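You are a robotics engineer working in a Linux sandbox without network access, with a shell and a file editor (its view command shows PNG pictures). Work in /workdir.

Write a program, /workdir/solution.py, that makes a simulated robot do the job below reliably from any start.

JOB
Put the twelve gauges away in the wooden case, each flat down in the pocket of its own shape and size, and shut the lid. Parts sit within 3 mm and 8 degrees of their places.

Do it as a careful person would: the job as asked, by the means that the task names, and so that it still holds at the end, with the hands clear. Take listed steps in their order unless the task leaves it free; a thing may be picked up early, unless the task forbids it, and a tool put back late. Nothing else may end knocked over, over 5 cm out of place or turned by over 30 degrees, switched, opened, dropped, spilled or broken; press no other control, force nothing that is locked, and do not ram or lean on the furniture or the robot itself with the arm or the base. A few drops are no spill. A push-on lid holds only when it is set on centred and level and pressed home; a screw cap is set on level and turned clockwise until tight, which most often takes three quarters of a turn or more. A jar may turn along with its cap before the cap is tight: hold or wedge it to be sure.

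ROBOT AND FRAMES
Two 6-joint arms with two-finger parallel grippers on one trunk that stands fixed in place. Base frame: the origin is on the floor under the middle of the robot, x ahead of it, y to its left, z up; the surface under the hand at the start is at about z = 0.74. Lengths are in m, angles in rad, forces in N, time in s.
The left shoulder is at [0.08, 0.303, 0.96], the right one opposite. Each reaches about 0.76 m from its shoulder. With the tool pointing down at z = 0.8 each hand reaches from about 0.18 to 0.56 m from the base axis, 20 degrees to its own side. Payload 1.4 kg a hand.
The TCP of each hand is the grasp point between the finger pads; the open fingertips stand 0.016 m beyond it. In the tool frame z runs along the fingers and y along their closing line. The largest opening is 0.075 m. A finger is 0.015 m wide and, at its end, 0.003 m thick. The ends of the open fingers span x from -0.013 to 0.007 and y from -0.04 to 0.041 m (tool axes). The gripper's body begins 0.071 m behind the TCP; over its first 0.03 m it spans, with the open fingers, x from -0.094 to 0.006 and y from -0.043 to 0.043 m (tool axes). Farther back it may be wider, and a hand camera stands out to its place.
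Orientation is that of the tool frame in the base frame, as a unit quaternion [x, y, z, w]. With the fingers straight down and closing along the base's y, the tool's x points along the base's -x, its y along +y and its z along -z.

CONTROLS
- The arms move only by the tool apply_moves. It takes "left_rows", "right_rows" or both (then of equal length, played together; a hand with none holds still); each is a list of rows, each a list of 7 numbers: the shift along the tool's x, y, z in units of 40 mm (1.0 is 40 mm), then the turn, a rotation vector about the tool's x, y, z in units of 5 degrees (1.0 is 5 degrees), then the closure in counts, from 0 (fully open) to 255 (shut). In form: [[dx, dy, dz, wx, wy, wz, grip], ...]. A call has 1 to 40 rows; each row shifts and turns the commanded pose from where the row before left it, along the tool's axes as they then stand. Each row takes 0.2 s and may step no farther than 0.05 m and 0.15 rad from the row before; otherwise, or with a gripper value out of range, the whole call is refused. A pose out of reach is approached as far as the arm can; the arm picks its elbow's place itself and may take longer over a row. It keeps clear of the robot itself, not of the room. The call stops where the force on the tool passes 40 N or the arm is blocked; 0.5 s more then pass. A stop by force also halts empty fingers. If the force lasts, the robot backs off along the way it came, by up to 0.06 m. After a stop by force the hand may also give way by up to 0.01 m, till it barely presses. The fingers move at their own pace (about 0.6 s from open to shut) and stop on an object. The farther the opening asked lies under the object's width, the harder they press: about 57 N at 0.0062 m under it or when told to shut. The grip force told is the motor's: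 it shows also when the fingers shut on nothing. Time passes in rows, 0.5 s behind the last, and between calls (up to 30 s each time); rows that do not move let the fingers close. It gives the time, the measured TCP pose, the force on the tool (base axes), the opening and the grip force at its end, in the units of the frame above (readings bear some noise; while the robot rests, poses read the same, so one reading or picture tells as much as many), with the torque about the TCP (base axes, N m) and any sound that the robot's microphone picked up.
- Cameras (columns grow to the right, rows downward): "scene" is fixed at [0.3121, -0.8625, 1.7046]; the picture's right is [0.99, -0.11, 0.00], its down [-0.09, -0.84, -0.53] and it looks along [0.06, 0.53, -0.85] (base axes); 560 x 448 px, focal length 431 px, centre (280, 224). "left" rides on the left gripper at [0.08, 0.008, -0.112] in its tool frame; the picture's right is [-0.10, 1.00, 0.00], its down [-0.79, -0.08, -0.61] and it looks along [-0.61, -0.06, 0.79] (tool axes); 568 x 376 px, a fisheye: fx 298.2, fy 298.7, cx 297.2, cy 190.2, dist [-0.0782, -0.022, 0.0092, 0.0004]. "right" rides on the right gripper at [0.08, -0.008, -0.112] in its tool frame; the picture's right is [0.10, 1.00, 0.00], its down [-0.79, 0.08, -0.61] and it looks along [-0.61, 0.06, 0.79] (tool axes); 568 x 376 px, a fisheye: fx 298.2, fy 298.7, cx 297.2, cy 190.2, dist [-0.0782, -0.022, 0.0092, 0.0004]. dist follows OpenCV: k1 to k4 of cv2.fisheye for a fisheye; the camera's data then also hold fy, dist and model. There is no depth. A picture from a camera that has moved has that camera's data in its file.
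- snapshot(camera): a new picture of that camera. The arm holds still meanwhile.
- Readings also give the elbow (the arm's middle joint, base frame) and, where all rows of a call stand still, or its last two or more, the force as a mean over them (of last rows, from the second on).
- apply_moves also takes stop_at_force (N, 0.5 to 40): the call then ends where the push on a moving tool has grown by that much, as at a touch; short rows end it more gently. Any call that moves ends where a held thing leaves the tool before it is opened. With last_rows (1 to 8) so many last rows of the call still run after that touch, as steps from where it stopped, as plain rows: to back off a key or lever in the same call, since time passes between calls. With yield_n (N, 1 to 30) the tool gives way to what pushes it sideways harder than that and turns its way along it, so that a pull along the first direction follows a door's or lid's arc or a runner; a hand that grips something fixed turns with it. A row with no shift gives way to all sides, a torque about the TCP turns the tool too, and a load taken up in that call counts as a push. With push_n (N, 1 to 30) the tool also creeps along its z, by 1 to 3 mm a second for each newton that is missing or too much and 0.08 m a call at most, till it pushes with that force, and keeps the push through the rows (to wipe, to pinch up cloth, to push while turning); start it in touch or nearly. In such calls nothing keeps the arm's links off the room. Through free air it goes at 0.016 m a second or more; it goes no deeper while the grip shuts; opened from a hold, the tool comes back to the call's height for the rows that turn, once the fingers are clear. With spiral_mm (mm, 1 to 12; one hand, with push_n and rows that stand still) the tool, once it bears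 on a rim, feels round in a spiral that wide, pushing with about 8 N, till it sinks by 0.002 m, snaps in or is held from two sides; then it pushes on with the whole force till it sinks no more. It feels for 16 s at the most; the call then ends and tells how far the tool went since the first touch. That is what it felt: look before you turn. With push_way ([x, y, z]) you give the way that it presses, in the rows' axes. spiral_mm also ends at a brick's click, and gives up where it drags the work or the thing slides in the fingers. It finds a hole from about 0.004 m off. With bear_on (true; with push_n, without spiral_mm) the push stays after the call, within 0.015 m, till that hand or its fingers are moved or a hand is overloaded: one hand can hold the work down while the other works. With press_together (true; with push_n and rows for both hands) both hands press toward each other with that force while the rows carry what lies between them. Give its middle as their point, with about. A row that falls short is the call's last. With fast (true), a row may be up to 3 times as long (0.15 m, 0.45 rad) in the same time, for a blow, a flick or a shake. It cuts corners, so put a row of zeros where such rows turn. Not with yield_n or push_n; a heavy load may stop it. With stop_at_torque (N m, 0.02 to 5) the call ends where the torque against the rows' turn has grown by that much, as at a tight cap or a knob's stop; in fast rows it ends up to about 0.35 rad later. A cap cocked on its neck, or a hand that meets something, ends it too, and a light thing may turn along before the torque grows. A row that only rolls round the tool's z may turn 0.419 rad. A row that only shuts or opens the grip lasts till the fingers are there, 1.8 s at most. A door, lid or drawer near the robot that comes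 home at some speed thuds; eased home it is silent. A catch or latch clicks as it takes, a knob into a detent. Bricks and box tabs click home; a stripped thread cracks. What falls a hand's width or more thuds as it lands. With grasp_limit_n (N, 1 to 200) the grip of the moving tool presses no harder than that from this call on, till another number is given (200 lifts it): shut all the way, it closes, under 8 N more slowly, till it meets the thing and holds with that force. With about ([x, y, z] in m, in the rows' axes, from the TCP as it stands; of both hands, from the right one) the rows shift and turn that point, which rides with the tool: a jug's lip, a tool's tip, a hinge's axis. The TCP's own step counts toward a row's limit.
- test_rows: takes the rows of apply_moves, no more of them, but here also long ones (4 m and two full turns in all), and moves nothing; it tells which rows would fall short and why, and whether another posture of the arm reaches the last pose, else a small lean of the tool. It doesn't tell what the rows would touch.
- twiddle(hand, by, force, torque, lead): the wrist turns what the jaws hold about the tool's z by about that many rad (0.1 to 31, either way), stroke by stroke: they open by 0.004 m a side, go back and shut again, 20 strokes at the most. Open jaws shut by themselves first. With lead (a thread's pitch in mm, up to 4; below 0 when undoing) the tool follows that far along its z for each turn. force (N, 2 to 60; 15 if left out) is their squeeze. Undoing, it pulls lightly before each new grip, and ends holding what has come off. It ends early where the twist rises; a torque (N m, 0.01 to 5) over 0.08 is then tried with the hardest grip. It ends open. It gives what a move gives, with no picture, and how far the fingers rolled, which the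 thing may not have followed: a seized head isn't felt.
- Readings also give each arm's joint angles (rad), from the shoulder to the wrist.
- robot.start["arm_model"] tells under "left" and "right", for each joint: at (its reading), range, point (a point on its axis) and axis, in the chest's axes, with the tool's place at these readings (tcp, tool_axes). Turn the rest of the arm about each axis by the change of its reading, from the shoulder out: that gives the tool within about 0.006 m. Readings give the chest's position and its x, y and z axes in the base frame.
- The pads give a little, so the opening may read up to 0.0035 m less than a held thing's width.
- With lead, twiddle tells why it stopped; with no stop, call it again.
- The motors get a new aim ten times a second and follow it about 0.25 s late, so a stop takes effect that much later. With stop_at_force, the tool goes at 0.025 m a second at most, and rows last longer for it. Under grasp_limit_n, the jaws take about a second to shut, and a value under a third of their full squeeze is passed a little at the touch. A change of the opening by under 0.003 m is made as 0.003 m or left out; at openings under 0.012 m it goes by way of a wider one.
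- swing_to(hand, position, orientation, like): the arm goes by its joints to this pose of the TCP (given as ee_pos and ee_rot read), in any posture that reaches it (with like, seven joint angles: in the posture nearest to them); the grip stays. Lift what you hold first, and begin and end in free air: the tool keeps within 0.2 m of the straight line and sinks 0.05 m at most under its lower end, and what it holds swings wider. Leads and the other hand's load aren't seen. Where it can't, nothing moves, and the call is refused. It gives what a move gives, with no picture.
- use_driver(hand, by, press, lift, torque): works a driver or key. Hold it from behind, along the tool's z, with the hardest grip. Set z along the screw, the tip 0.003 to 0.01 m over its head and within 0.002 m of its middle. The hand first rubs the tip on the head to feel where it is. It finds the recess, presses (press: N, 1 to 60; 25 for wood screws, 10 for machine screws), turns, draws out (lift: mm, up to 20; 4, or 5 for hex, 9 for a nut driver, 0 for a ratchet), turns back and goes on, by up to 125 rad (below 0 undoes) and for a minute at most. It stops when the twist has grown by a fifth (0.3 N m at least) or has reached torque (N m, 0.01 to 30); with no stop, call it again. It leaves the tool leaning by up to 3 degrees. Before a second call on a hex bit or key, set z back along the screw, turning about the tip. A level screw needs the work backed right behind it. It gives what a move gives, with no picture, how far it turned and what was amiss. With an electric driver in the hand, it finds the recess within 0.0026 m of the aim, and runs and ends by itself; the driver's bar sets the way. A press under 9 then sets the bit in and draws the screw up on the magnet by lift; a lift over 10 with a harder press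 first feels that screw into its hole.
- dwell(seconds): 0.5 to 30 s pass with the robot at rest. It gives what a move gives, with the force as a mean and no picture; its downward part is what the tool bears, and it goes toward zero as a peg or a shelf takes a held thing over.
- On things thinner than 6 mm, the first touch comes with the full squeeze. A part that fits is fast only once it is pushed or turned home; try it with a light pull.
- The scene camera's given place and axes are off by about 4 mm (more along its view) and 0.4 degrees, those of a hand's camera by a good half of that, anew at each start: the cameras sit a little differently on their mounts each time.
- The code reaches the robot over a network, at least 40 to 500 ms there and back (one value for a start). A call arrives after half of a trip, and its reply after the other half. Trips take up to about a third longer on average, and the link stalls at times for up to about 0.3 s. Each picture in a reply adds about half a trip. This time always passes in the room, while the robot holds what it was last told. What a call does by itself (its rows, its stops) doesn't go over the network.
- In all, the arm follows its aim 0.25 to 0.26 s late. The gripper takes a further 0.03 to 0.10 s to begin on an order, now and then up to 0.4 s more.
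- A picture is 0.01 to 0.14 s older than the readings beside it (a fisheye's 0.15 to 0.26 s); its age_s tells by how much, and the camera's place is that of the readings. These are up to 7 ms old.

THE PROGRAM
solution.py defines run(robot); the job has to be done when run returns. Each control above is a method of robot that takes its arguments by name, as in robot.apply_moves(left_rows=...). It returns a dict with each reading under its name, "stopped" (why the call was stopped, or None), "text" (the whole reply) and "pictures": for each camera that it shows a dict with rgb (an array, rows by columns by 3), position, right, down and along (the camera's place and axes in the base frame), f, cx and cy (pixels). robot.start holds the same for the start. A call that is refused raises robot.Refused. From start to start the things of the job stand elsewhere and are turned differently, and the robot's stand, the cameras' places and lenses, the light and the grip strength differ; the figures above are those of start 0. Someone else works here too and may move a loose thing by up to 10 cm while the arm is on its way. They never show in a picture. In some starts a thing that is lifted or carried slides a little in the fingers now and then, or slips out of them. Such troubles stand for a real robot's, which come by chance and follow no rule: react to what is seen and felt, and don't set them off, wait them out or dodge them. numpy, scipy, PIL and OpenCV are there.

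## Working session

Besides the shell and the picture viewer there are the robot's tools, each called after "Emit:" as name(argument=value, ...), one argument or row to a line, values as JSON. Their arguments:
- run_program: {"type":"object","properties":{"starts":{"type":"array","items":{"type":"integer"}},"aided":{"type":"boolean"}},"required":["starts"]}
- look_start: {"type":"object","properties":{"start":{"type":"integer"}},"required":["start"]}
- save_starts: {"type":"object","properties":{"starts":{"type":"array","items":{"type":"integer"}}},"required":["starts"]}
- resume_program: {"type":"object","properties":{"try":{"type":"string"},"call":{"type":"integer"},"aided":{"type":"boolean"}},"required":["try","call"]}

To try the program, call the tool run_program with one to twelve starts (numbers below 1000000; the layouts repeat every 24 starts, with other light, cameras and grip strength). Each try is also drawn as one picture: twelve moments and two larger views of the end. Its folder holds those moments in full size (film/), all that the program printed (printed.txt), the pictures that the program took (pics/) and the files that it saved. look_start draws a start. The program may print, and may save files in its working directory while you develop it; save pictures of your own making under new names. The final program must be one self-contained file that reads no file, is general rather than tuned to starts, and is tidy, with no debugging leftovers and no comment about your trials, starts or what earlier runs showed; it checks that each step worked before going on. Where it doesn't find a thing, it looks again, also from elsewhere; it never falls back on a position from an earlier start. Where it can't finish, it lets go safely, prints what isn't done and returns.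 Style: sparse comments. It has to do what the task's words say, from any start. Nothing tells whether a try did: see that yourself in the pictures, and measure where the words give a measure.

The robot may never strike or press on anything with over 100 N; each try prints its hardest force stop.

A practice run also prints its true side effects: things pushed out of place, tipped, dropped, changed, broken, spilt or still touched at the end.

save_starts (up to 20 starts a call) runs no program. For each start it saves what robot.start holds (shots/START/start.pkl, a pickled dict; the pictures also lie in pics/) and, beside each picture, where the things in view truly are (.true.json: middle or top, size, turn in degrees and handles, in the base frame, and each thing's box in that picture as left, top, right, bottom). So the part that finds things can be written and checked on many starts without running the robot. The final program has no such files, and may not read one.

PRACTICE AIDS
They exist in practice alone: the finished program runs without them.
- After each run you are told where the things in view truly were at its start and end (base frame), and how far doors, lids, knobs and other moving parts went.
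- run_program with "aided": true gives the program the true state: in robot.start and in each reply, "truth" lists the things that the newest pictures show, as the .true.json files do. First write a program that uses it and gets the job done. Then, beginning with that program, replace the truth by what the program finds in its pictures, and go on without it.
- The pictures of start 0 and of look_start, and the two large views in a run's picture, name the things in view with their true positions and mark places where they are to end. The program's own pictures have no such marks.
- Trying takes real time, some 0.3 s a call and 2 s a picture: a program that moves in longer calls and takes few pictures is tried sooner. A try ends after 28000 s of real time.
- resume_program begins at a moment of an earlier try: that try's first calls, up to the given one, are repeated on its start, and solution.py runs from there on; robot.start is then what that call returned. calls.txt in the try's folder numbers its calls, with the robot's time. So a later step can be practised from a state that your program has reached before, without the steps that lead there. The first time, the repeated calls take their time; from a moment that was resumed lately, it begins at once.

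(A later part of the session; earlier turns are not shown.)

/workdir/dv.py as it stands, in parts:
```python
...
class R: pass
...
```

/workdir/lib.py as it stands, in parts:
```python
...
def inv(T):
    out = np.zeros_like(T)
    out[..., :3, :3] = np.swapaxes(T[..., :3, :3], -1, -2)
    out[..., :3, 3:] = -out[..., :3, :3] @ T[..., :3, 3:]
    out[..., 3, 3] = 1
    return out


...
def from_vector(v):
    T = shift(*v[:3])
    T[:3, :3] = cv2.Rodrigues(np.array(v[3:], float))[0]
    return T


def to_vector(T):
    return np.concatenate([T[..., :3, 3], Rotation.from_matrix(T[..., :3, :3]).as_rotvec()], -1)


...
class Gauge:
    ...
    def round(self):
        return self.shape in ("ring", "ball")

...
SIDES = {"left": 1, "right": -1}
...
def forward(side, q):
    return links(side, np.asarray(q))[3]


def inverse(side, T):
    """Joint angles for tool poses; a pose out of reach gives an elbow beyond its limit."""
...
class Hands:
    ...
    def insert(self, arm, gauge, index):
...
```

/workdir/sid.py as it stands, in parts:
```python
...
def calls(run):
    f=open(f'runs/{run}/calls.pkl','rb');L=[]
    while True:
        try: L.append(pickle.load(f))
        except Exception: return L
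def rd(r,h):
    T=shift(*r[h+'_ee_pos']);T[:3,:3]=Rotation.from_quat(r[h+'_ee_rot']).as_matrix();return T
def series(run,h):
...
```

```bash
cd /workdir && cat sid.py && ls runs/010_start18 && sed -n 20,26p runs/010_start18/calls.txt | cut -c1-400 && cat dev/r2.py && cat src/d_vision2.py
```

```text
from dv import *
def calls(run):
    f=open(f'runs/{run}/calls.pkl','rb');L=[]
    while True:
        try: L.append(pickle.load(f))
        except Exception: return L
def rd(r,h):
    T=shift(*r[h+'_ee_pos']);T[:3,:3]=Rotation.from_quat(r[h+'_ee_rot']).as_matrix();return T
def series(run,h):
    L=calls(run);T=rd(L[0][2],h);out=[]
    for n,(k,kw,r) in enumerate(L):
        if k=='swing_to' and kw['hand']==h: T=shift(*kw['position']);T[:3,:3]=Rotation.from_quat(kw['orientation']).as_matrix()
        if k=='apply_moves' and h+'_rows' in kw:
            C=[T]
            for row in kw[h+'_rows']: T=T@from_vector(np.r_[np.array(row[:3])*.04,np.radians(5)*np.array(row[3:6])]);C.append(T)
            out.append((n,inverse(SIDES[h],np.array(C)),inverse(SIDES[h],rd(r,h)),r))
    return out
if __name__=='__main__':
    S=series(sys.argv[1],sys.argv[2])
    for a,b in list(zip(S,S[1:]))[int(sys.argv[3]):int(sys.argv[4])]:
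        print(b[0],len(b[1])-1,' | '.join('%5.1f %5.1f %5.1f'%x for x in zip((b[1][-1]-a[1][-1])*1e3,(b[2]-a[2])*1e3,(b[1][-1]-b[2])*1e3)))
calls.pkl
calls.txt
film
film.png
log.txt
pics
printed.txt
solution.py
20 52.1 s apply_moves
21 55.7 s apply_moves
22 59.2 s apply_moves
23 65.1 s apply_moves
24 71.0 s apply_moves
25 77.0 s apply_moves
26 82.9 s apply_moves
def run(robot):
    robot=Spy(robot);S=Scene(robot);rng=np.random.default_rng(0)
    for a,r,tilt in((S.arms['left'],.27,0),(S.arms['right'],.42,.25)):
        T=flat(*shoulder(a.side)[:2],0,.15*a.side)@shift(r,0,.85)@aim(0,tilt);q=inverse(a.side,T);a.follow([q]);down=inverse(a.side,up(-.01)@T)-q
        log('arm',a.name,q,down*1e3)
        s=np.sign(down+1e-6)
        def trial(name,f,n=7):
            E=[];Q=[]
            for k in range(n):
                g=q+rng.normal(0,.003,6);f(g);E.append((forward(a.side,a.reading)-forward(a.side,g))[:3,3]@rot(2,.15*a.side)[:3,:3]*1e3);Q.append((a.reading-g)*1e3)
            np.set_printoptions(precision=2);log(name,'sd',np.std(E,0,ddof=1),'mean',np.mean(E,0).round(1),'q',np.mean(Q,0).round(),np.std(Q,0).round(1))
        for back,n in((.03,1),(.03,3),(.03,8),(.03,20),(.07,4),(.07,10)):
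            def f(g):
                b=g-s*(back+FRICTION)+rng.normal(0,.004,6);a.send(np.vstack([b,b,b,g+s*(FRICTION-back*np.linspace(1,0,n+1)[:,None]),g+s*FRICTION]))
            trial(f'ramp {back} {n}',f)
        for a0,a1,n,hold in((2.,.5,12,1),(1.6,.6,30,1),(2.,.5,14,2)):
            def f(g):
                b=g+rng.normal(0,.02,6);amp=np.repeat(np.linspace(a0,a1,n)*(-1)**np.arange(n),hold);a.send(np.vstack([b,b,g+amp[:,None]*FRICTION,g]))
            trial(f'dither {a0} {n} {hold}',f)
        for k in range(14):
            a.send([a.command+.002*s*FRICTION/.012]);log((a.command-q)*1e3*s,(a.reading-q)*1e3*s)
# ---------------------------------------------------------------- recognising gauges

BEARINGS, BORDER = 8, 200
FINISHES = ("black", "brass", "white", "steel")


def edge_maps(picture):
    """Strength of thin edges, evidence for an edge across each of some bearings, and the edges' own bearings."""
    smooth = cv2.GaussianBlur(picture.rgb, (0, 0), 0.8)
    vivid = 2.5 * smooth - 1.5 * smooth.mean(2, keepdims=True)
    gx, gy = cv2.Sobel(vivid, -1, 1, 0), cv2.Sobel(vivid, -1, 0, 1)
    xx, xy, yy = (np.einsum("ijc,ijc->ij", a, b) for a, b in ((gx, gx), (gx, gy), (gy, gy)))
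    bearing = np.arctan2(2 * xy, xx - yy) / 2
    size = 0.15 * np.sqrt(np.hypot(xx - yy, 2 * xy))
    here, across = np.dstack(np.indices(size.shape, np.float32)[::-1]), np.dstack([np.cos(bearing), np.sin(bearing)])
    near, far = ([sample(size, here + s * across) for s in (d, -d)] for d in (1, 3))
    strength = (size - np.minimum(*far)) * (size >= np.maximum(*near)) / (3 + 0.05 * smooth.max(2))
    maps = [np.clip((strength - 0.45) / 0.7, 0, 1)
            * np.clip(2 - np.abs(wrap(bearing - k * np.pi / BEARINGS, np.pi)) / 0.28, 0, 1) for k in range(BEARINGS)]
    return strength, np.array([np.minimum(3.3 * cv2.GaussianBlur(m, (0, 0), 1.1), 1) for m in maps]), bearing


def finish_maps(picture):
    """Evidence for each finish, from the colour beside that of the table nearby."""
    smooth = cv2.blur(picture.rgb, (3, 3))
    bare = is_table(smooth) & (cv2.dilate((picture.edges[0] > 0.9).astype(np.uint8), disc(5)) == 0)
    bare = bare.astype(np.float32)[..., None]
    nearby = (cv2.blur(smooth * bare, (61, 61)) + 0.01 * TABLE_COLOUR) / (cv2.blur(bare, (61, 61))[..., None] + 0.01)
    colour = smooth / nearby
    light, warm = colour.mean(2), (colour[..., 0] - colour[..., 2]) / (colour[..., 0] + 0.1)
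    distinct = np.maximum(np.maximum(np.abs(light - 0.97) / 0.15, np.abs(warm) / 0.06) - 1, -0.5)
    return np.clip([np.minimum((0.52 - light) / 0.15, (0.4 - warm) / 0.1),
                    np.maximum((warm - 0.31) / 0.12, np.minimum((light - 1.3) / 0.1, 0)),
                    np.min([(light - 0.72) / 0.15, (warm - 0.05) / 0.05, (0.38 - warm) / 0.1], 0),
                    np.min([(light - 0.3) / 0.1, (0.36 - warm) / 0.08, distinct], 0)], -1, 1)


def gauge_evidence(picture, mask):
    evidence = (np.concatenate([picture.edges[1] - 0.45, finish_maps(picture)]) * mask).astype(np.float32)
    return np.pad(evidence, ((0, 0), (BORDER, BORDER), (BORDER, BORDER)))


def silhouette(picture, gauge, pose):
    outline = cv2.convexHull(picture.pixels(carry(pose, gauge_hull(gauge))).round().astype(np.int32))
    return cv2.fillConvexPoly(np.zeros_like(picture.clear), outline, 1) > 0


@dataclass
class Match:
    gauge: Gauge
    pose: np.ndarray
    score: float
    share: float


def match_gauge(picture, evidence, gauge, spot, yaws, reach):
    """The best place for a gauge within `reach` pixels of a spot."""
    stride, best = 1 + (reach > 6) + (reach > 40), (-np.inf,)
    windows = np.lib.stride_tricks.sliding_window_view(evidence, (2 * reach + 1,) * 2, (1, 2))[..., ::stride, ::stride]
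    middle = np.array([spot]) + [0, 0, gauge.height / 2]
    centre = picture.pixels(middle)[0]
    for yaw in yaws:
        T = inv(picture.pose) @ flat(*spot, yaw)
        edges = gauge_edges(gauge, inv(T)[:3, 3])
        tails, heads = picture.project(carry(T, edges[:, :3] + np.multiply.outer([-1, 1], edges[:, 3:6])))
        bearings = np.round(np.arctan2(*(heads - tails).T * [[1], [-1]]) * BEARINGS / np.pi).astype(int) % BEARINGS
        lengths = edges[:, 9] * norm(heads - tails) * norm(T[:3, 3]) / picture.focal[0]
        rim, pixels = np.flatnonzero(edges[:, 9] == 1), (heads + tails) / 2
        inward = 0.82 if gauge.bore else np.resize([0.8, 0.45], len(rim))[:, None]
        pixels = np.vstack([pixels, centre + inward * (pixels[rim] - centre)])
        layers = np.r_[bearings, np.full(len(rim), BEARINGS + FINISHES.index(gauge.finish))]
        u, v = np.clip(np.round(pixels).astype(int) + BORDER - reach, 0, np.array(windows.shape[2:0:-1]) - 1).T
        scores = np.einsum("n,nij->ij", np.r_[lengths, 0.3 * lengths[rim]].astype(np.float32), windows[layers, v, u])
        if scores.max() > best[0]:
            best = scores.max(), lengths.sum(), yaw, np.array(np.unravel_index(scores.argmax(), scores.shape)[::-1])
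    score, length, yaw, offset = best
    spot = (*picture.ground(centre + stride * offset - reach, middle[0, 2])[:2], spot[2])
    if stride > 1 and score > 0:
        return match_gauge(picture, evidence, gauge, spot, [0] if gauge.round else yaw + np.array([-0.06, 0, 0.06]), 3)
    return Match(gauge, flat(*spot, yaw), score, score / length)


def edge_directions(picture, pixels):
    """The main directions, on the table, of the edges through some pixels."""
    bearing = picture.edges[2][pixels[:, 1], pixels[:, 0]]
    along = picture.ground(pixels + np.c_[-np.sin(bearing), np.cos(bearing)], TABLE) - picture.ground(pixels, TABLE)
    angles = np.radians(np.arange(180))
    votes = np.exp(-(wrap(np.arctan2(along[:, 1], along[:, 0]) - angles[:, None], np.pi) / 0.1) ** 2).sum(1)
    peaks = votes * (votes >= np.roll(votes, 1)) * (votes > np.roll(votes, -1))
    return angles[np.argsort(-peaks)[:3]]


def likely_yaws(gauge, directions):
    yaws = [0.0] if gauge.round else []
    for yaw in [] if gauge.round else np.add.outer(directions, np.arange(4) * np.pi / 2).ravel():
        if np.all(np.abs(wrap(yaw - np.array(yaws), 2 * np.pi / gauge.turns)) > 0.06):
            yaws.append(yaw)
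    return yaws


def on_rest(rest, point):
    return np.all(np.abs(carry(inv(rest), point[None])[0, :2]) < REST.outline[2])


def recognise(picture, evidence, busy, wanted):
    """For each thing that stands out from the table, the gauges it may be, best first."""
    count, labels = cv2.connectedComponents(cv2.dilate(busy, disc(3)))
    rows, columns = np.nonzero(busy)
    matches = []
    for label in range(1, count):
        pixels = np.c_[columns, rows][labels[rows, columns] == label]
        centre, size, _ = cv2.minAreaRect(pixels)
        spot = picture.ground(np.array(centre), TABLE + 0.014) - [0, 0, 0.014]
        sight = picture.pose[:3, 3] - spot
        scale = picture.focal[0] / norm(sight)
        if min(size) < 0.008 * scale or not 0.018 < max(size) / scale < 0.33 or sight[2] < 0.35 * norm(sight):
            continue
        reach = int(min(max(0.02 * scale, max(size) / 2 - 0.012 * scale, 7), 130))
        directions = edge_directions(picture, pixels)
        matches += [match_gauge(picture, evidence, gauge, spot, likely_yaws(gauge, directions), reach)
                    for gauge in wanted if gauge is not REST or max(size) > 0.06 * scale]
    things, shapes = [], []
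    for match in sorted(matches, key=lambda m: -m.score):
        if match.share < 0.1:
            continue
        shape = silhouette(picture, match.gauge, match.pose)
        rivals = [thing for thing, other in zip(things, shapes) if np.sum(shape & other) > 0.3 * np.sum(shape)]
        if match.gauge.shape == "ball" and match.share > 0.4 and any(thing[0].gauge is REST for thing in rivals):
            middle = (match.pose @ up(match.gauge.radius))[None, :3, 3]
            spot = picture.ground(picture.pixels(middle)[0], middle[0, 2] + 0.01) - [0, 0, match.gauge.radius]
            if any(on_rest(thing[0].pose, spot) for thing in rivals if thing[0].gauge is REST):
                match = match_gauge(picture, evidence, match.gauge, spot, [0], 3)
            rivals = [thing for thing in rivals if thing[0].gauge is not REST]
        if rivals and norm((rivals[0][0].pose - match.pose)[:2, 3]) < 0.02:
            rivals[0].append(match)
        elif not rivals and match.share > 0.25:
            things.append([match])
            shapes.append(shape)
    return things
```

```bash
cd /workdir && cat > t20.py <<'E'
from sid import *
np.set_printoptions(linewidth=220,suppress=True,precision=1)
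L=calls('010_start18')
for h in ('left','right'):
  for name,f in (('none',lambda r:r),('r2',lambda r:r.round(2)),('r3',lambda r:r.round(3)),('r1',lambda r:r.round(1))):
    T=rd(L[0][2],h);out=[]
    for n,(k,kw,r) in enumerate(L):
        if k=='apply_moves' and h+'_rows' in kw:
            for row in kw[h+'_rows']:
                row=f(np.array(row));T=T@from_vector(np.r_[row[:3]*.04,np.radians(5)*row[3:6]])
            out.append(inverse(SIDES[h],T)-inverse(SIDES[h],rd(r,h)))
    out=np.array(out)*1e3
    print(h,name)
    if name in('none','r2'):
      for k in range(9): print('  ',out[1+7*k:8+7*k].mean(0),out[1+7*k:8+7*k].std(0))
E
python3 t20.py; python3 - <<'E'
import sys;sys.path.insert(0,'/workdir')
import os;os.chdir('/workdir')
from sid import *
L=calls('010_start18')
print(L[25][2]['text']); print(np.array(L[25][1]['left_rows'])[:8].round(4))
E
```

```text
left none
   [  6.   13.8  12.6 -14.4  13.1   8.7] [2.7 4.8 3.5 2.7 1.7 3.4]
   [  7.6  15.3  10.8 -10.7  12.6  10.1] [2.8 2.7 2.1 3.6 1.8 2.6]
   [11.9 12.7 11.6 -8.5 13.6 15.1] [3.2 2.5 2.3 2.3 1.8 5.2]
   [ 17.6   2.9  23.7 -12.9  11.1  21.1] [1.9 5.  7.  4.1 2.4 2.2]
   [ 21.   -2.4  35.2 -23.    9.4  23. ] [3.2 3.1 5.  3.3 1.3 2.3]
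   [ 17.9  -2.6  34.6 -19.9   8.1  21.9] [2.1 1.5 2.9 3.4 1.8 2.2]
   [  8.4 -19.3  17.4  -6.3  -4.3   9.9] [2.3 2.4 2.7 1.5 2.5 1.7]
   [  8.3 -23.2  20.   -7.   -3.6  10.3] [2.9 1.4 3.  2.3 2.4 2.7]
   [  9.6 -21.1  19.6  -7.9  -3.9  12.3] [0.7 2.5 4.  2.6 1.5 1.3]
left r2
   [  5.4  14.4  10.  -11.7  13.9   8.4] [3.2 4.1 3.  3.4 1.7 4.3]
   [ 8.9 15.7  7.8 -6.7 13.6 10.3] [5.9 2.1 2.3 4.  1.8 4.5]
   [ 0.6 -5.9  8.8  6.   7.   1.3] [6.6 9.5 2.6 7.1 3.2 5.7]
   [ 50.2 -19.6  41.3  -2.1  15.8  50.8] [30.6  1.1 17.8  9.7  6.5 31.4]
   [ 96.1 -17.3  72.8 -24.3  24.4  94.8] [3.5 2.9 4.6 3.3 1.5 3.5]
   [ 82.8 -25.8  83.5 -22.9  21.7  76.2] [6.7 4.9 5.4 2.9 1.9 9.8]
   [ 66.9 -45.5  65.4  -8.4  12.1  53.7] [2.9 3.1 5.2 0.8 2.6 3.1]
   [ 52.5 -30.8  60.8 -19.   12.   40.1] [12.3  5.9  2.9  6.1  3.4 14.6]
   [ 47.6 -29.2  57.  -12.7  14.2  32.6] [2.5 5.1 4.3 6.9 2.4 4. ]
left r3
left r1
right none
   [ 5.2 19.9  5.3 -8.9 11.6 11.3] [1.9 2.5 5.  3.3 2.  2.5]
   [  5.8  20.   13.4 -11.3  10.2  10.3] [1.5 1.8 3.2 2.9 2.5 2.1]
   [  6.   19.4  14.1 -12.6   9.    8. ] [1.7 3.4 6.7 4.9 1.9 2.2]
   [ 14.4  12.4  15.1 -10.3  11.1  18.3] [4.1 2.3 2.7 1.3 3.4 6.5]
   [ 19.3   8.4  23.  -15.9  13.8  29.5] [2.  4.9 8.3 6.3 1.8 1.8]
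   [ 20.2  10.   19.1 -14.8  12.8  29.2] [0.9 2.8 2.7 2.9 1.6 1.8]
   [ 14.8 -11.7   1.4  -2.1  -0.7  17.9] [2.3 2.6 3.4 2.8 1.4 2.7]
   [ 13.4 -12.1   2.9  -1.1   0.1  17.2] [1.6 3.3 2.2 1.5 1.5 1.3]
   [ 12.7 -14.7   4.6  -1.8  -0.8  18.8] [0.9 4.1 5.8 2.5 0.8 2. ]
right r2
   [ 5.8 20.7  7.3 -9.5 10.  11.5] [2.  2.9 5.4 3.2 2.4 2.7]
   [ 2.3 20.2  8.6 -2.3  9.1  4.7] [1.7 1.5 4.3 4.6 2.4 3.5]
   [7.4 4.9 8.5 2.3 3.  1.8] [2.9 5.8 7.  6.2 4.6 2.1]
   [  5.6  23.8 -74.6  76.3 -24.4  -3.7] [ 4.  16.3 41.2 34.8 11.8  4. ]
   [   1.2   48.5 -133.5  125.8  -38.8   -8. ] [2.5 6.  9.5 7.5 1.8 1.8]
   [   1.6   43.8 -132.6  129.8  -39.6  -10.6] [1.1 5.  4.  3.4 1.7 3.6]
   [ -10.    17.7 -148.1  141.8  -53.9  -32.1] [2.4 3.8 6.1 4.1 2.1 4.3]
   [  -9.2   15.8 -139.8  135.2  -46.7  -34.2] [2.4 4.2 7.3 3.  1.5 1.8]
   [ -11.3   18.9 -141.5  130.9  -47.7  -35.5] [1.8 6.  9.3 3.4 1.1 2.7]
right r3
right r1
t: 77.0
left_ee_pos: [0.3281, 0.3369, 0.8565]
left_ee_rot: [-0.074, 0.997, -0.001, -0.002]
left_force: [0.8, -1.5, 2.9]
left_ft_torque: [0.06, 0.06, 0.06]
left_opening: 0.075
left_finger_force: 0.0
left_joint angles: [-0.14, 0.278, 0.0, 2.016, 0.853, 1.569, 0.009]
left_elbow: [0.152, 0.313, 1.2141]
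right_ee_pos: [0.3136, -0.3549, 0.9595]
right_ee_rot: [0.004, 1.0, -0.003, -0.009]
right_force: [-0.3, -0.4, -0.3]
right_ft_torque: [0.01, 0.0, 0.0]
right_opening: 0.075
right_finger_force: 0.1
right_joint angles: [-0.178, 0.134, 0.0, 1.766, 1.258, 1.581, -0.168]
right_elbow: [0.1149, -0.31, 1.2218]
left joints allow a turn about the tool's z of: [2.094, -2.094]
chest position: [-0.0001, -0.0, 0.9601]
chest axes: [[1.0, 0.0, 0.0], [0.0, 1.0, 0.0], [0.0, 0.0, 1.0]]
[[-0.5 -0.1 -0.9 -0.6 -1.1 -0.2  0. ]
 [-0.   0.   0.   0.   0.   0.   0. ]
 [-0.   0.   0.   0.   0.   0.   0. ]
 [ 0.3 -0.   0.5  0.3  0.7  0.2  0. ]
 [ 0.   0.   0.   0.   0.   0.   0. ]
 [ 0.   0.   0.   0.   0.   0.   0. ]
 [ 0.   0.   0.   0.   0.   0.   0. ]
 [ 0.   0.   0.   0.   0.   0.   0. ]]
```

```bash
cd /workdir && cat runs/010_start18/log.txt | cut -c1-200; cat > t20.py <<'E'
from sid import *
np.set_printoptions(linewidth=220,suppress=True,precision=1)
L=calls('010_start18')
for h in ('left',):
    T=rd(L[0][2],h);out=[];t=0
    for n,(k,kw,r) in enumerate(L):
        if k=='apply_moves' and h+'_rows' in kw:
            for row in kw[h+'_rows']:
                row=(np.array(row));T=T@from_vector(np.r_[row[:3]*.04,np.radians(5)*row[3:6]])
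            M=rd(r,h);R=np.array(kw[h+'_rows'])
            if n<46 and n%2: print(n,len(R),'%.1f'%(r['t']-t-.2*len(R)),(T-M)[:3,3]*1e3,to_vector(inv(M)@T)[3:]*1e3, R[-2,:3]*40)
        t=r['t']
E
python3 t20.py
```

```text
   2.1 arm left [0.2 0.3 2.  0.9 0.  0. ] [  0.   18.6  20.5 -39.1   0.    0. ]
  17.0 ramp 0.03 1 sd [0.65 0.84 0.76] mean [-2.3  0.3 -2.3] q [-0.  8.  2.  2. -1.  2.] [2.7 4.8 3.5 2.7 1.7 3.4]
  34.5 ramp 0.03 3 sd [0.37 0.59 0.72] mean [-1.9 -0.3 -2.5] q [-2.  7.  4. -1. -1.  1.] [2.8 2.7 2.1 3.6 1.8 2.6]
  59.2 ramp 0.03 8 sd [0.54 0.98 0.52] mean [-1.4 -1.5 -3.1] q [-6.  9.  3. -3. -2. -4.] [3.2 2.5 2.3 2.3 1.8 5.2]
 100.5 ramp 0.03 20 sd [1.17 0.76 0.3 ] mean [ 0.9 -3.7 -3.2] q [-12.  19.  -9.   1.   1. -10.] [1.9 5.  7.  4.1 2.4 2.2]
 120.9 ramp 0.07 4 sd [0.78 0.87 0.42] mean [ 2. -5. -2.] q [-15.  24. -20.  11.   3. -12.] [3.2 3.1 5.  3.3 1.3 2.3]
 149.5 ramp 0.07 10 sd [0.21 0.55 0.45] mean [ 2.5 -4.4 -2.3] q [-12.  25. -20.   8.   4. -11.] [2.1 1.5 2.9 3.4 1.8 2.2]
 182.8 dither 2.0 12 1 sd [0.78 1.06 0.81] mean [ 2.7 -3.4 -1.4] q [ -8.  19. -17.   6.   4. -10.] [2.3 2.4 2.7 1.5 2.5 1.7]
 242.7 dither 1.6 30 1 sd [0.94 1.   0.47] mean [ 3.1 -3.3 -1.9] q [ -8.  23. -20.   7.   4. -10.] [2.9 1.4 3.  2.3 2.4 2.7]
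 299.3 dither 2.0 14 2 sd [0.89 0.22 0.54] mean [ 2.9 -3.8 -1.4] q [-10.  21. -20.   8.   4. -12.] [0.7 2.5 4.  2.6 1.5 1.3]
 300.4 [-0.79  1.66  0.43  6.34  4.26  0.65] [-12.15  22.4  -23.75  -3.72   5.87 -14.31]
 301.5 [0.21 5.32 2.93 8.34 6.26 2.48] [ -9.5   22.2  -23.    -3.3    7.86 -13.65]
 302.6 [ 1.21  8.99  5.43 10.34  8.26  4.31] [ -9.23  22.77 -23.31  -3.05   7.86 -13.38]
 303.7 [ 2.21 12.66  7.93 12.34 10.26  6.15] [-10.54  22.79 -22.04  -1.62   5.86 -14.69]
 304.8 [ 3.21 16.32 10.43 14.34 12.26  7.98] [-10.39  22.23 -21.29  -1.45   5.86 -10.55]
 305.9 [ 4.21 19.99 12.93 16.34 14.26  9.81] [-10.7   22.18 -21.23  -1.43   5.86 -10.86]
 307.0 [ 5.21 23.66 15.43 18.34 16.26 11.65] [-10.71  30.33 -17.06   0.76   7.19  -6.84]
 308.2 [ 6.21 27.32 17.93 20.34 18.26 13.48] [-10.59  30.44 -15.41   2.51   7.18  -4.73]
 309.2 [ 7.21 30.99 20.43 22.34 20.26 15.31] [ -8.62  36.46 -15.35   2.18  12.72  -2.68]
 310.4 [ 8.21 34.66 22.93 24.34 22.26 17.15] [-8.71 37.53 -8.67  5.95 12.47 -4.74]
 311.4 [ 9.21 38.32 25.43 26.34 24.26 18.98] [-6.85 44.43 -7.94  7.28 16.   -2.79]
 312.5 [10.21 41.99 27.93 28.34 26.26 20.81] [-6.94 45.11 -5.63 10.12 17.97 -0.86]
 313.6 [11.21 45.66 30.43 30.34 28.26 22.65] [-5.58 50.36 -7.66  9.01 21.59  2.6 ]
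 314.7 [12.21 49.32 32.93 32.34 30.26 24.48] [-6.75 50.66 -0.32 14.85 19.53 -0.59]
 317.4 arm right [-0.15  0.57  1.57  0.75 -0.   -0.  ] [  0.    13.2   20.99 -34.19   0.     0.  ]
 333.1 ramp 0.03 1 sd [0.79 0.61 0.34] mean [-2.6  0.3 -3.3] q [ 1.  2. 10. -3.  0. -0.] [1.9 2.5 5.  3.3 2.  2.5]
 351.1 ramp 0.03 3 sd [0.45 0.63 0.51] mean [-0.6 -0.2 -1.2] q [ 0.  2.  2. -1.  2.  1.] [1.5 1.8 3.2 2.9 2.5 2.1]
 376.3 ramp 0.03 8 sd [0.84 0.54 0.58] mean [-0.7 -0.4 -1.3] q [0. 3. 1. 1. 3. 3.] [1.7 3.4 6.7 4.9 1.9 2.2]
 418.3 ramp 0.03 20 sd [0.61 1.8  0.86] mean [-0.6 -4.  -3.8] q [-8. 10. -0. -2.  1. -7.] [4.1 2.3 2.7 1.3 3.4 6.5]
 438.8 ramp 0.07 4 sd [0.99 0.93 0.72] mean [ 0.2 -6.  -3.4] q [-13.  14.  -8.   4.  -2. -18.] [2.  4.9 8.3 6.3 1.8 1.8]
 467.5 ramp 0.07 10 sd [0.7  0.43 1.38] mean [-0.6 -6.6 -3.8] q [-14.  12.  -4.   3.  -1. -18.] [0.9 2.8 2.7 2.9 1.6 1.8]
 500.7 dither 2.0 12 1 sd [0.43 0.95 0.61] mean [-1.4 -7.  -4.3] q [-15.  12.  -1.   2.   1. -18.] [2.3 2.6 3.4 2.8 1.4 2.7]
 560.6 dither 1.6 30 1 sd [0.82 0.73 0.92] mean [-0.6 -6.3 -4.1] q [-13.  12.  -3.   1.  -0. -17.] [1.6 3.3 2.2 1.5 1.5 1.3]
 617.6 dither 2.0 14 2 sd [1.4  0.37 1.08] mean [-0.5 -6.2 -4.7] q [-13.  15.  -5.   2.   1. -19.] [0.9 4.1 5.8 2.5 0.8 2. ]
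 618.8 [ 4.61  1.9  -1.13  2.87 -0.45 -1.92] [ -8.23  17.73 -13.01  -3.77  -1.56 -20.88]
 619.8 [ 5.61  5.57  1.37  4.87  1.55 -0.09] [ -8.46  18.18 -12.47  -2.79  -1.61 -21.11]
 621.0 [6.61 9.23 3.87 6.87 3.55 1.75] [ -8.46  18.31 -12.26  -2.44  -1.61 -21.11]
 622.1 [ 7.61 12.9   6.37  8.87  5.55  3.58] [ -6.42  20.37 -13.46  -1.39   0.61 -21.35]
 623.2 [ 8.61 16.57  8.87 10.87  7.55  5.41] [ -6.77  20.57 -13.38  -1.12   0.77 -19.71]
 624.4 [ 9.61 20.23 11.37 12.87  9.55  7.25] [ -6.42  20.13 -10.44   3.38   0.44 -21.33]
 625.5 [10.61 23.9  13.87 14.87 11.55  9.08] [ -5.19  21.82  -9.06   4.63   2.89 -20.39]
 626.5 [11.61 27.57 16.37 16.87 13.55 10.91] [ -5.43  18.77   1.35  11.99   2.83 -20.63]
 627.6 [12.61 31.23 18.87 18.87 15.55 12.75] [ -5.63  26.2   -2.6    9.28   3.52 -19.03]
 628.7 [13.61 34.9  21.37 20.87 17.55 14.58] [ -5.47  25.96  -0.53  11.12   3.56 -18.87]
 629.9 [14.61 38.57 23.87 22.87 19.55 16.41] [ -4.57  29.74   4.03  13.51   4.29 -18.04]
 631.0 [15.61 42.23 26.37 24.87 21.55 18.25] [ -5.1   31.68   8.84  18.27   4.56 -16.6 ]
 632.1 [16.61 45.9  28.87 26.87 23.55 20.08] [ -3.62  37.17  11.13  20.39   9.81 -11.67]
 633.3 [17.61 49.57 31.37 28.87 25.55 21.91] [-4.24 43.43 12.52 20.01 12.72 -8.69]
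1 7 0.7 [-6.8 -5.1 -5.6] [10.3 34.6 12.3] [ 9.1 -1.6  5.6]
3 6 0.9 [-2.3  0.9 -7.3] [12.8 14.5  5.2] [ 6.8  4.2 14.2]
5 6 0.9 [-3.2 -0.2 -5.6] [14.2  9.6  3.7] [ 6.7  4.  14.2]
7 6 0.9 [-1.8 -1.1 -6. ] [16.2 11.3  1.7] [ 6.7  4.1 14.1]
9 8 0.9 [-3.4 -1.1 -6.8] [11.1 18.4  6. ] [2.2 1.4 4.7]
11 8 0.8 [-3.1 -0.4 -5. ] [10.6 16.5  2.3] [2.2 1.4 4.7]
13 8 0.9 [-3.   0.8 -5.4] [16.1 11.7 -0.5] [2.2 1.4 4.7]
15 8 1.0 [-2.9  0.1 -7. ] [11.4 17.7  5.2] [2.3 1.5 4.7]
17 13 0.9 [-2.9 -0.3 -5.1] [13.6 15.1 -2.8] [0.8 0.5 1.8]
19 13 1.0 [-3.7  1.1 -6. ] [17.  18.5  4.9] [0.8 0.5 1.8]
21 13 1.0 [-4.7  1.9 -5.2] [15.7 17.3  5.2] [0.8 0.6 1.8]
23 25 0.9 [-4.7  2.  -5.2] [13.1 15.3  6.4] [0.3 0.2 0.7]
25 25 1.0 [-6.3  2.5 -5.7] [11.9 18.9  1.8] [0.3 0.2 0.7]
27 25 0.9 [-6.4  3.7 -5.3] [ 7.3 12.7  3.3] [0.3 0.2 0.7]
29 25 0.8 [-8.4  3.7 -6. ] [11.5 10.6  3.3] [0.3 0.2 0.7]
31 10 0.9 [-7.7  3.7 -6.9] [ 8.4 10.   3.4] [3.9 2.5 8.2]
33 10 0.9 [-6.2  4.4 -5.9] [12.  11.6  1. ] [3.9 2.5 8.2]
35 10 0.9 [-8.1  2.8 -6.4] [8.4 7.8 4.1] [3.9 2.4 8.2]
37 16 0.9 [-8.1  3.6 -6.2] [ 6.1 10.4  0.3] [1.6 1.  3.3]
39 16 0.9 [-7.8  4.1 -6.1] [11.  13.2  3.7] [1.6 1.  3.3]
41 16 0.9 [-8.2  3.1 -7.1] [ 9.8 11.6  4.5] [1.6 1.  3.3]
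43 16 0.8 [-8.   2.9 -5.7] [ 5.9 16.2  4.4] [1.6 1.  3.3]
45 19 1.0 [-2.2  4.8  1.4] [-8.3 -8.7 -1.9] [-11.7  -0.2  -9. ]
```

```bash
cd /workdir && cat > t20.py <<'E'
from sid import *
np.set_printoptions(linewidth=220,suppress=True,precision=1)
L=calls('010_start18')
def se3(v):
    from scipy.linalg import expm
    M=np.zeros((4,4));M[:3,:3]=np.cross(np.eye(3),v[3:]);M[:3,3]=v[:3];return expm(M)
V=lambda row:np.r_[row[:3]*.04,np.radians(5)*row[3:6]]
def rnd(T,n):
    T=T.copy();T[:3,3]=T[:3,3].round(n);return T
for h in ('left','right'):
  for name,f in (('none',lambda T,r:T@from_vector(V(r))),('r3',lambda T,r:T@from_vector(V(r.round(3)))),('t3',lambda T,r:T@from_vector(V(np.trunc(r*1e3)/1e3))),('p4',lambda T,r:rnd(T@from_vector(V(r)),4)),('v4',lambda T,r:T@from_vector(V(r).round(4)))):
    T=rd(L[0][2],h);out=[]
    for n,(k,kw,r) in enumerate(L):
        if k=='apply_moves' and h+'_rows' in kw:
            for row in kw[h+'_rows']:
                T=f(T,np.array(row))
            out.append((T-rd(r,h))[:3,3])
    out=np.array(out)*1e3
    print(h,name,*[out[1+7*k:8+7*k].mean(0) for k in range(6)])
E
python3 t20.py
```

```text
left none [-2.5 -0.6 -6.3] [-3.  -0.1 -6.1] [-3.7  1.  -5.5] [-6.2  2.9 -5.4] [-7.6  4.  -6.6] [-8.   3.3 -6.3]
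left r3 [-2.5 -0.6 -6.3] [-3.   0.1 -6.1] [-3.7  0.9 -5.5] [-5.6  2.  -6.1] [-6.5  2.6 -7.8] [-6.8  1.8 -7.5]
left t3 [-2.5 -0.5 -6. ] [-2.7 -0.1 -5.6] [-2.4  0.5 -4.1] [-3.1  1.  -1.1] [-3.3  1.3 -0.3] [-2.7 -0.1  0.8]
left p4 [-2.5 -0.7 -6.4] [-2.9 -0.1 -6.2] [-3.7  0.9 -5.9] [-7.6  4.9 -5.4] [-10.3   8.   -6.2] [-11.    7.3  -6. ]
left v4 [-2.6 -0.5 -6.4] [-3.  -0.2 -6.3] [-3.3 -0.3 -6.6] [-3.1 -0.2 -6.3] [-2.4  0.3 -6.9] [-3.1 -0.1 -6.8]
right none [-1.7  1.  -9. ] [ -3.6   1.7 -11.1] [ -3.4   1.9 -11. ] [-3.   5.5 -8.5] [-3.5  7.6 -8.8] [-2.6  8.  -8.5]
right r3 [-1.7  0.9 -9. ] [ -3.7   1.6 -11.1] [ -3.5   1.6 -11. ] [-3.3  5.4 -8.4] [-3.8  7.6 -8.7] [-2.9  8.1 -8.5]
right t3 [-1.8  0.9 -8.9] [ -3.6   1.4 -10.6] [-2.8  0.9 -9.7] [-1.2  1.7 -5. ] [-0.9  1.7 -3.8] [ 0.6  1.  -2.4]
right p4 [-1.6  0.8 -9.1] [ -3.4   1.6 -11.3] [ -3.5   1.7 -12. ] [ -2.6   6.8 -10.6] [ -2.6  10.4 -11.4] [ -1.8  11.2 -11.1]
right v4 [-1.6  1.1 -8.9] [ -3.6   1.9 -11. ] [ -3.5   2.  -10.9] [-3.2  2.4 -9.6] [ -3.7   2.3 -10.8] [ -3.    2.2 -10.5]
```

```bash
cd /workdir && sed -i 's/T=T@from_vector(np.r_\[np.array(row\[:3\])\*.04,np.radians(5)\*np.array(row\[3:6\])\])/T=T@from_vector(np.r_[np.array(row[:3])*.04,np.radians(5)*np.array(row[3:6])].round(4))/' sid.py && grep -n round sid.py && cat > t20.py <<'E'
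from sid import *
np.set_printoptions(linewidth=220,suppress=True,precision=1)
for h in ('left','right'):
    S=series('010_start18',h);s=SIDES[h]
    lag=np.array([c[-1]-q for n,c,q,r in S])*1e3
    P=np.array([(forward(s,c[-1])-forward(s,q))[:3,3] for n,c,q,r in S])*1e3
    for k in range(9): print(h,k,lag[1+7*k:8+7*k].mean(0),lag[1+7*k:8+7*k].std(0,ddof=1),P[1+7*k:8+7*k].mean(0),P[1+7*k:8+7*k].std(0,ddof=1))
E
python3 t20.py; python3 sid.py 009_start7 right 0 45
```

```text
15:            for row in kw[h+'_rows']: T=T@from_vector(np.r_[np.array(row[:3])*.04,np.radians(5)*np.array(row[3:6])].round(4));C.append(T)
left 0 [  6.3  14.1  12.9 -14.9  12.9   8.8] [3.  5.2 3.8 2.8 1.8 3.7] [-2.6 -0.5 -6.4] [0.7 0.8 0.8]
left 1 [  7.3  15.7  11.2 -11.4  12.6   9.6] [2.7 2.9 2.3 4.1 2.  2.9] [-3.  -0.2 -6.3] [0.3 0.5 0.8]
left 2 [  7.6  15.8  12.4 -12.   13.8  10.9] [2.  2.5 2.5 2.1 2.  4.2] [-3.3 -0.3 -6.6] [0.5 0.4 0.5]
left 3 [  6.6  13.8  13.  -13.   11.4   9.6] [2.  2.4 2.4 2.2 2.6 1.7] [-3.1 -0.2 -6.3] [0.5 0.3 0.3]
left 4 [  7.1  13.2  15.3 -19.1   9.7   8.5] [3.4 3.3 5.6 3.7 1.5 2.4] [-2.4  0.3 -6.9] [0.8 0.9 0.4]
left 5 [  5.   12.9  15.9 -17.    8.2   8.3] [1.9 1.7 3.2 3.7 1.9 2.4] [-3.1 -0.1 -6.8] [0.2 0.4 0.5]
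left 6 [-2.7 -3.9  1.1 -5.9 -4.5 -2.1] [2.4 2.6 3.2 2.  2.6 1.7] [1.4 0.1 0.5] [0.7 1.1 0.8]
left 7 [-3.5 -6.7  2.8 -6.7 -4.2 -2.3] [3.2 1.6 2.9 2.2 2.7 3.2] [ 1.3 -0.2  0.9] [0.9 1.  0.5]
left 8 [-2.7 -5.4  2.8 -7.5 -4.4 -0.3] [0.8 2.3 3.5 2.4 1.6 1.9] [1.3 0.2 0.5] [0.8 0.2 0.5]
right 0 [ 5.4 19.9  4.8 -8.5 11.6 11.4] [2.  2.8 5.3 3.5 2.2 2.7] [-1.6  1.1 -8.9] [0.8 0.5 0.3]
right 1 [  6.3  19.9  13.1 -10.9  10.   10.6] [1.6 1.9 3.5 3.3 2.6 2.3] [ -3.6   1.9 -11. ] [0.4 0.6 0.5]
right 2 [  6.3  19.1  14.1 -12.1   9.    8.3] [1.7 3.5 7.  5.1 2.  2.3] [ -3.5   2.  -10.9] [0.8 0.5 0.6]
right 3 [  7.   14.6  16.1 -13.9   9.2  10.8] [1.7 1.7 2.6 2.6 3.4 3.4] [-3.2  2.4 -9.6] [0.4 0.2 0.9]
right 4 [  6.4  12.3  25.1 -23.2  10.5  16.5] [2.2 5.1 8.7 6.8 1.8 1.9] [ -3.7   2.3 -10.8] [1.  0.9 0.7]
right 5 [  6.   13.3  22.2 -22.5   8.9  14.9] [0.6 2.9 2.6 3.1 1.6 2.2] [ -3.    2.2 -10.5] [0.7 0.3 1.3]
right 6 [  0.   -7.4   4.8 -11.2  -4.5   3.3] [2.4 2.7 3.3 2.9 1.5 2.8] [2.1 0.6 1.9] [0.5 0.9 0.7]
right 7 [ -0.9  -6.3   5.9 -11.9  -3.4   3.2] [1.6 3.4 2.4 1.3 1.4 1.4] [1.7 0.1 1.2] [0.8 0.7 0.9]
right 8 [ -2.1  -8.3   7.  -12.5  -4.4   4.7] [1.1 4.4 6.2 2.7 0.8 2.1] [ 1.6 -0.2  1.8] [1.4 0.3 1. ]
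4 9 -142.5 -131.3  -5.2 | 706.8 681.5  12.2 | 237.4 241.1   7.6 | -603.3 -617.8   8.0 | -25.8  -8.2  -9.6 |  49.3  38.9   7.6
6 7  -4.0  -7.2  -2.0 | 105.3 102.6  14.9 |  53.9  49.4  12.1 | -163.7 -149.4  -6.3 |  24.5   4.5  10.4 | -32.3 -17.4  -7.2
8 2   3.6   1.4   0.2 |   7.7   9.5  13.1 | -29.5  -7.6  -9.7 | -12.8  -8.6 -10.5 | -26.0  -5.7  -9.9 |  24.3   7.2   9.8
9 2   0.0   0.7  -0.5 |   0.0   0.6  12.5 |   0.0  -1.5  -8.2 |   0.0   1.4 -11.9 |   0.0  -1.9  -8.0 |   0.0  -1.2  11.0
10 7  -0.7   0.8  -2.0 | -156.1 -117.6 -26.0 | -50.7 -41.5 -17.5 | 194.0 173.7   8.4 |  -2.1  -0.6  -9.4 |  -1.4   0.9   8.7
12 19 914.0 904.6   7.4 | 632.1 589.6  16.5 | -1036.8 -1037.2 -17.0 | 432.4 436.6   4.2 |   0.7  -2.3  -6.5 |  40.1  41.6   7.2
14 5  20.9  22.2   6.0 |   1.8   2.2  16.0 |  96.0  74.3   4.6 | -108.0 -107.3   3.5 |  -8.0  -7.6  -6.9 |  24.2  26.1   5.2
15 2  -0.6  -0.6   6.0 |   3.5   0.6  18.9 | -22.8  -0.0 -18.1 |  25.0  17.4  11.1 |  23.8   5.4  11.5 | -20.3  -4.5 -10.6
16 2  -0.0   0.3   5.7 |   3.1   0.5  21.6 |  -9.5  -0.3 -27.4 | -16.7  -5.0  -0.5 |   1.3   5.3   7.5 |  -3.2  -4.1  -9.6
17 2  -0.1  -0.7   6.3 |   2.6   2.8  21.3 |  -9.6  -4.9 -32.0 |  15.6   2.0  13.1 | -21.7  -8.2  -5.9 |  18.6   1.8   7.2
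19 2  -1.3   0.8   4.3 |  -2.8   1.1  17.4 |   1.1  -9.2 -21.7 |  -2.8   1.8   8.4 |  -3.4  -0.3  -9.0 |   0.5   2.7   5.0
20 2 -13.1  -5.3  -3.6 | -46.8  -3.0 -26.4 |  38.9   2.6  14.6 | -17.9  -2.7  -6.8 |  -3.1  -3.7  -8.4 | -19.6  -7.5  -7.1
21 2  -2.4  -4.1  -1.8 |  -3.0  -0.3 -29.2 |   8.6   7.6  15.6 |  -3.7  -1.0  -9.5 |  20.0   0.4  11.2 |  17.3   2.2   8.0
22 2  13.0   6.1   5.1 |  -2.5   0.4 -32.0 |   0.5   8.4   7.7 |  -2.6 -10.1  -2.0 |   3.7   2.7  12.2 |   2.8   4.1   6.7
24 2   1.2   0.1   6.2 |  51.2   5.2  14.1 | -44.1 -30.0  -6.4 |  23.8  15.6   6.2 | -24.4  -3.8  -8.3 |   0.1   0.1   6.7
25 2   1.2   0.8   6.5 | -51.0  -1.2 -35.8 |  30.7   0.5  23.8 | -13.6   0.7  -8.1 |   0.4   0.0  -8.0 |   0.2   0.8   6.0
26 2   0.2  -0.1   6.8 |  -3.8  -0.8 -38.7 |  15.9  24.8  14.9 |  -4.7  -9.9  -2.9 |   0.2  -1.7  -6.2 | -16.8  -1.9  -8.9
27 2   0.3   0.1   7.1 |  -2.5  -3.2 -38.0 | -32.0  -3.6 -13.5 |  16.7   4.4   9.4 |  23.8   6.7  10.9 |  -1.8  -4.4  -6.3
29 2   0.1   0.8   6.4 |  53.5   2.7  12.8 |  -6.3   0.8 -20.6 |   4.7   1.4  12.6 | -22.3  -5.3  -6.1 |  17.9   3.3   8.3
30 2 -14.7  -5.2  -3.1 | -53.9  -3.8 -37.3 |  -8.1 -11.9 -16.8 |   3.8   5.9  10.5 |  -0.0   2.5  -8.6 |   2.0   2.6   7.8
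31 2  -1.3  -0.4  -4.1 |  53.0   4.4  11.3 |  37.1  11.6   8.7 | -18.8  -6.3  -1.9 |  -2.3  -2.6  -8.4 | -17.1  -2.3  -7.1
32 2  -1.0  -1.0  -4.1 | -52.4  -3.9 -37.2 | -32.7  -3.9 -20.1 |  16.3   5.4   9.0 |   0.3  -1.4  -6.6 |  -1.1   1.0  -9.1
34 7  16.1   4.9   7.1 |  64.8   8.5  19.2 |  45.0  17.6   7.3 | -50.5 -33.7  -7.8 |  22.5   2.1  13.7 |  18.0   0.9   8.0
36 3   1.2  -0.6   8.9 | -65.4 -10.2 -36.0 | -46.1 -16.8 -22.0 |  44.5  25.1  11.5 |  -0.7   0.5  12.6 |  -0.8  -0.7   7.8
37 2   2.6   5.0   6.5 |  50.9   2.7  12.3 |  -2.2  -1.1 -23.1 |   2.9  -0.6  15.0 |   1.5   4.0  10.0 |  -0.0   0.6   7.2
38 2 -19.6  -9.2  -4.0 |   1.3  -1.3  14.9 |  -0.9  -6.9 -17.1 |   3.3   7.1  11.2 | -22.5  -4.2  -8.3 | -19.5  -2.8  -9.5
39 2   0.1  -0.2  -3.7 |   3.0   5.9  12.0 |  33.8   2.4  14.2 | -21.7  -4.5  -6.0 |  -1.4  -1.0  -8.7 |  -0.4  -0.2  -9.8
41 2  -0.0  -0.0  -3.7 | -53.4  -0.3 -41.1 |   8.0   5.5  16.8 |  -2.3   3.1 -11.4 |  -1.8   0.0 -10.4 |  19.3   4.3   5.2
42 2  -0.2  -1.0  -2.9 |  -4.8 -12.4 -33.6 |   1.7  14.5   4.0 |  -5.2 -15.8  -0.8 |  -1.8  -4.9  -7.3 | -19.4  -5.2  -9.0
44 2  16.4   6.8   6.7 |  54.1   7.4  13.2 | -35.9 -23.2  -8.7 |  23.9  19.9   3.3 |  24.8   7.5  10.0 |  17.0   2.7   5.2
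45 2   0.3   0.8   6.2 |   1.0   0.3  13.9 |  25.6   2.5  14.5 | -18.4  -4.8 -10.4 |   0.3   0.5   9.8 |   0.1  -1.6   6.9
46 2 -16.0  -6.0  -3.8 |   0.5  -0.3  14.6 |   8.5  11.2  11.8 |  -6.2 -12.8  -3.8 |  -0.3   0.4   9.1 |   1.6   2.2   6.2
47 2  -1.3  -1.2  -3.8 |   1.2  -1.5  17.3 | -25.0   2.8 -16.0 |  16.7   2.5  10.4 | -20.5  -1.1 -10.3 | -18.5  -1.1 -11.1
49 2  17.2   6.4   7.0 |   2.7   5.7  14.2 |  -5.4  -5.7 -15.8 |   8.7  11.2   8.0 |  -3.4  -4.8  -8.8 |  17.8  -1.3   8.0
50 2   0.6  -0.4   7.9 | -53.7  -3.0 -36.5 |   0.2  -1.4 -14.2 | -17.8  -2.9  -6.9 |  22.9   4.0  10.1 |   1.7   1.4   8.3
51 2   1.1   1.3   7.7 |  -3.1   0.8 -40.4 |  28.9   0.7  14.0 |  -3.1  -3.4  -6.6 |   1.2   0.6  10.7 |   0.4   1.3   7.4
52 2  -0.4  -0.4   7.7 |  -4.3  -7.6 -37.1 |   3.0  11.1   5.9 |  18.0  -1.6  13.0 |   0.5  -0.6  11.8 | -22.1  -4.6 -10.1
54 7 -18.8  -6.9  -4.1 |  72.3   9.6  25.7 |   6.5   5.0   7.4 | -51.4 -22.4 -16.0 |   0.6   1.9  10.5 |  20.3   3.2   7.1
56 2  -0.2   1.1  -5.5 | -68.6  -2.9 -40.1 | -38.2 -18.7 -12.1 |  55.2  33.2   6.0 | -24.7  -2.9 -11.2 |  -0.4   1.3   5.3
57 2  -1.5  -1.7  -5.3 |  -3.5  -0.7 -43.0 |  22.2  -2.5  12.6 | -23.3  -6.6 -10.8 |  -2.4  -5.8  -7.8 | -19.8  -1.6 -12.9
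58 2   0.1  -0.8  -4.4 |  -3.0 -14.0 -32.0 |   6.5  13.9   5.2 |  -4.6 -12.5  -2.9 |  26.5   7.2  11.6 |  -2.9  -5.0 -10.8
59 2  19.8   7.8   7.6 |  59.9  17.4  10.5 | -24.9 -11.1  -8.6 |  19.9  12.2   4.8 |  -0.0  -0.3  11.9 |  20.8   1.7   8.3
61 2  -0.3  -0.3   7.5 |  -1.6  -2.0  10.9 |   3.3   2.7  -8.0 |   1.0  -1.7   7.4 | -23.9  -3.8  -8.1 |   2.9   2.2   9.0
62 2   0.2   0.7   7.0 |  -0.1   0.5  10.3 |  17.4  -0.0   9.4 |   2.3  -0.4  10.1 |  -0.3   0.0  -8.5 |   0.9   0.7   9.3
63 2 -18.3  -9.1  -2.2 | -46.2  -0.6 -35.3 |   2.3   0.3  11.5 |   3.0   6.6   6.5 |  -0.4   0.2  -9.1 |   0.1  -1.2  10.6
```

```bash
cd /workdir && grep -n -B3 "TROUBLE" runs/009_start7/log.txt | cut -c1-170; cat dv.py
```

```text
220- 199.7      fit case 161/196 [-0.3  0.8  0.5  2.4  1.1 -0.7]
221- 199.7   TRUE [ 0.  -0.8  3. ] 0
222- 199.7 == long gauge block right 0.6 4 cpu 20 (8, 2, '!mgb 13mm 6deg !lrg 11mm 0deg !ag 9mm 1deg')
223: 199.7 TROUBLE no free way for the arm
224- 208.7 == long gauge block right 0.6 4 cpu 28 (8, 2, '!mgb 13mm 6deg !lrg 11mm 0deg !ag 9mm 1deg')
225: 208.7 TROUBLE no free way for the arm
--
234- 234.2      fit case 233/271 [ 0.1 -0.4 -0.1 -1.2 -1.4 -0.2]
235- 234.2      fit gauge 32/43 [ 0.7 -0.1 -1.1  0.6 -9.7  0.1]
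236- 234.2   width 57.0
237: 234.2 TROUBLE no free way for the arm
import os;os.environ['OPENBLAS_NUM_THREADS']='1'
from lib import *;from mont import mont
import pickle,glob,sys,time
cv2.setNumThreads(1);np.set_printoptions(linewidth=200,suppress=True,precision=1)
BY={g.name:g for g in GAUGES}
try: BY[REST.name]=REST
except NameError: pass
class R: pass
def load(run,k):
    """scene state just before picture k of a run, and the picture"""
    d=pickle.load(open(f'runs/{run}/st/{k:03d}.pkl','rb'));r=R();r.start=pickle.load(open(f'runs/{run}/calls.pkl','rb'))[2];S=Scene(r)
    vars(S.belief).update(d['belief'])
    for n,a in S.arms.items(): vars(a).update(d['arms'][n])
    S.lying={BY[n]:p for n,p in d['lying'].items()};S.seated={BY[n] for n in d['seated']};S.held=BY.get(d['held']);S.finger_fits=d['ff'];S.d=d
    return S,S.snap(d['cam'],d['data'])
def tpose(d,g):
    t=d['truth'].get(g.name);return t and flat(*t['centre'][:2],t['centre'][2]-g.height/2,np.radians(t['yaw'])*(not g.round))
def crop(p,P,g,half=70,z=4,draw=True,gamma=.6):
    c=p.pixels((P@up(g.height/2))[None,:3,3])[0];M=np.array([[z,0,z*(half-c[0])],[0,z,z*(half-c[1])]])
    im=cv2.warpAffine((255*(p.rgb/255)**gamma).astype(np.uint8),M,(int(2*half*z),)*2,flags=cv2.INTER_CUBIC)[...,::-1].copy()
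    if draw:
        for q in p.pixels(carry(P,gauge_edges(g,(inv(P)@p.pose)[:3,3])[:,:3])): cv2.circle(im,np.round(M@[*q,1]).astype(int),1,(0,255,0),-1)
    return im
def npics(run): return len(glob.glob(f'runs/{run}/st/*.pkl'))
if __name__=='__main__':
    ims=[]
    for a in sys.argv[1:]:
        if '_' in a: run=a;continue
        S,p=load(run,int(a));im=p.rgb.astype(np.uint8)[...,::-1].copy();cv2.putText(im,run+' '+a,(4,14),0,.45,(0,255,255));ims.append(im)
    mont(ims,min(3,len(ims)),'v/m.png')
```

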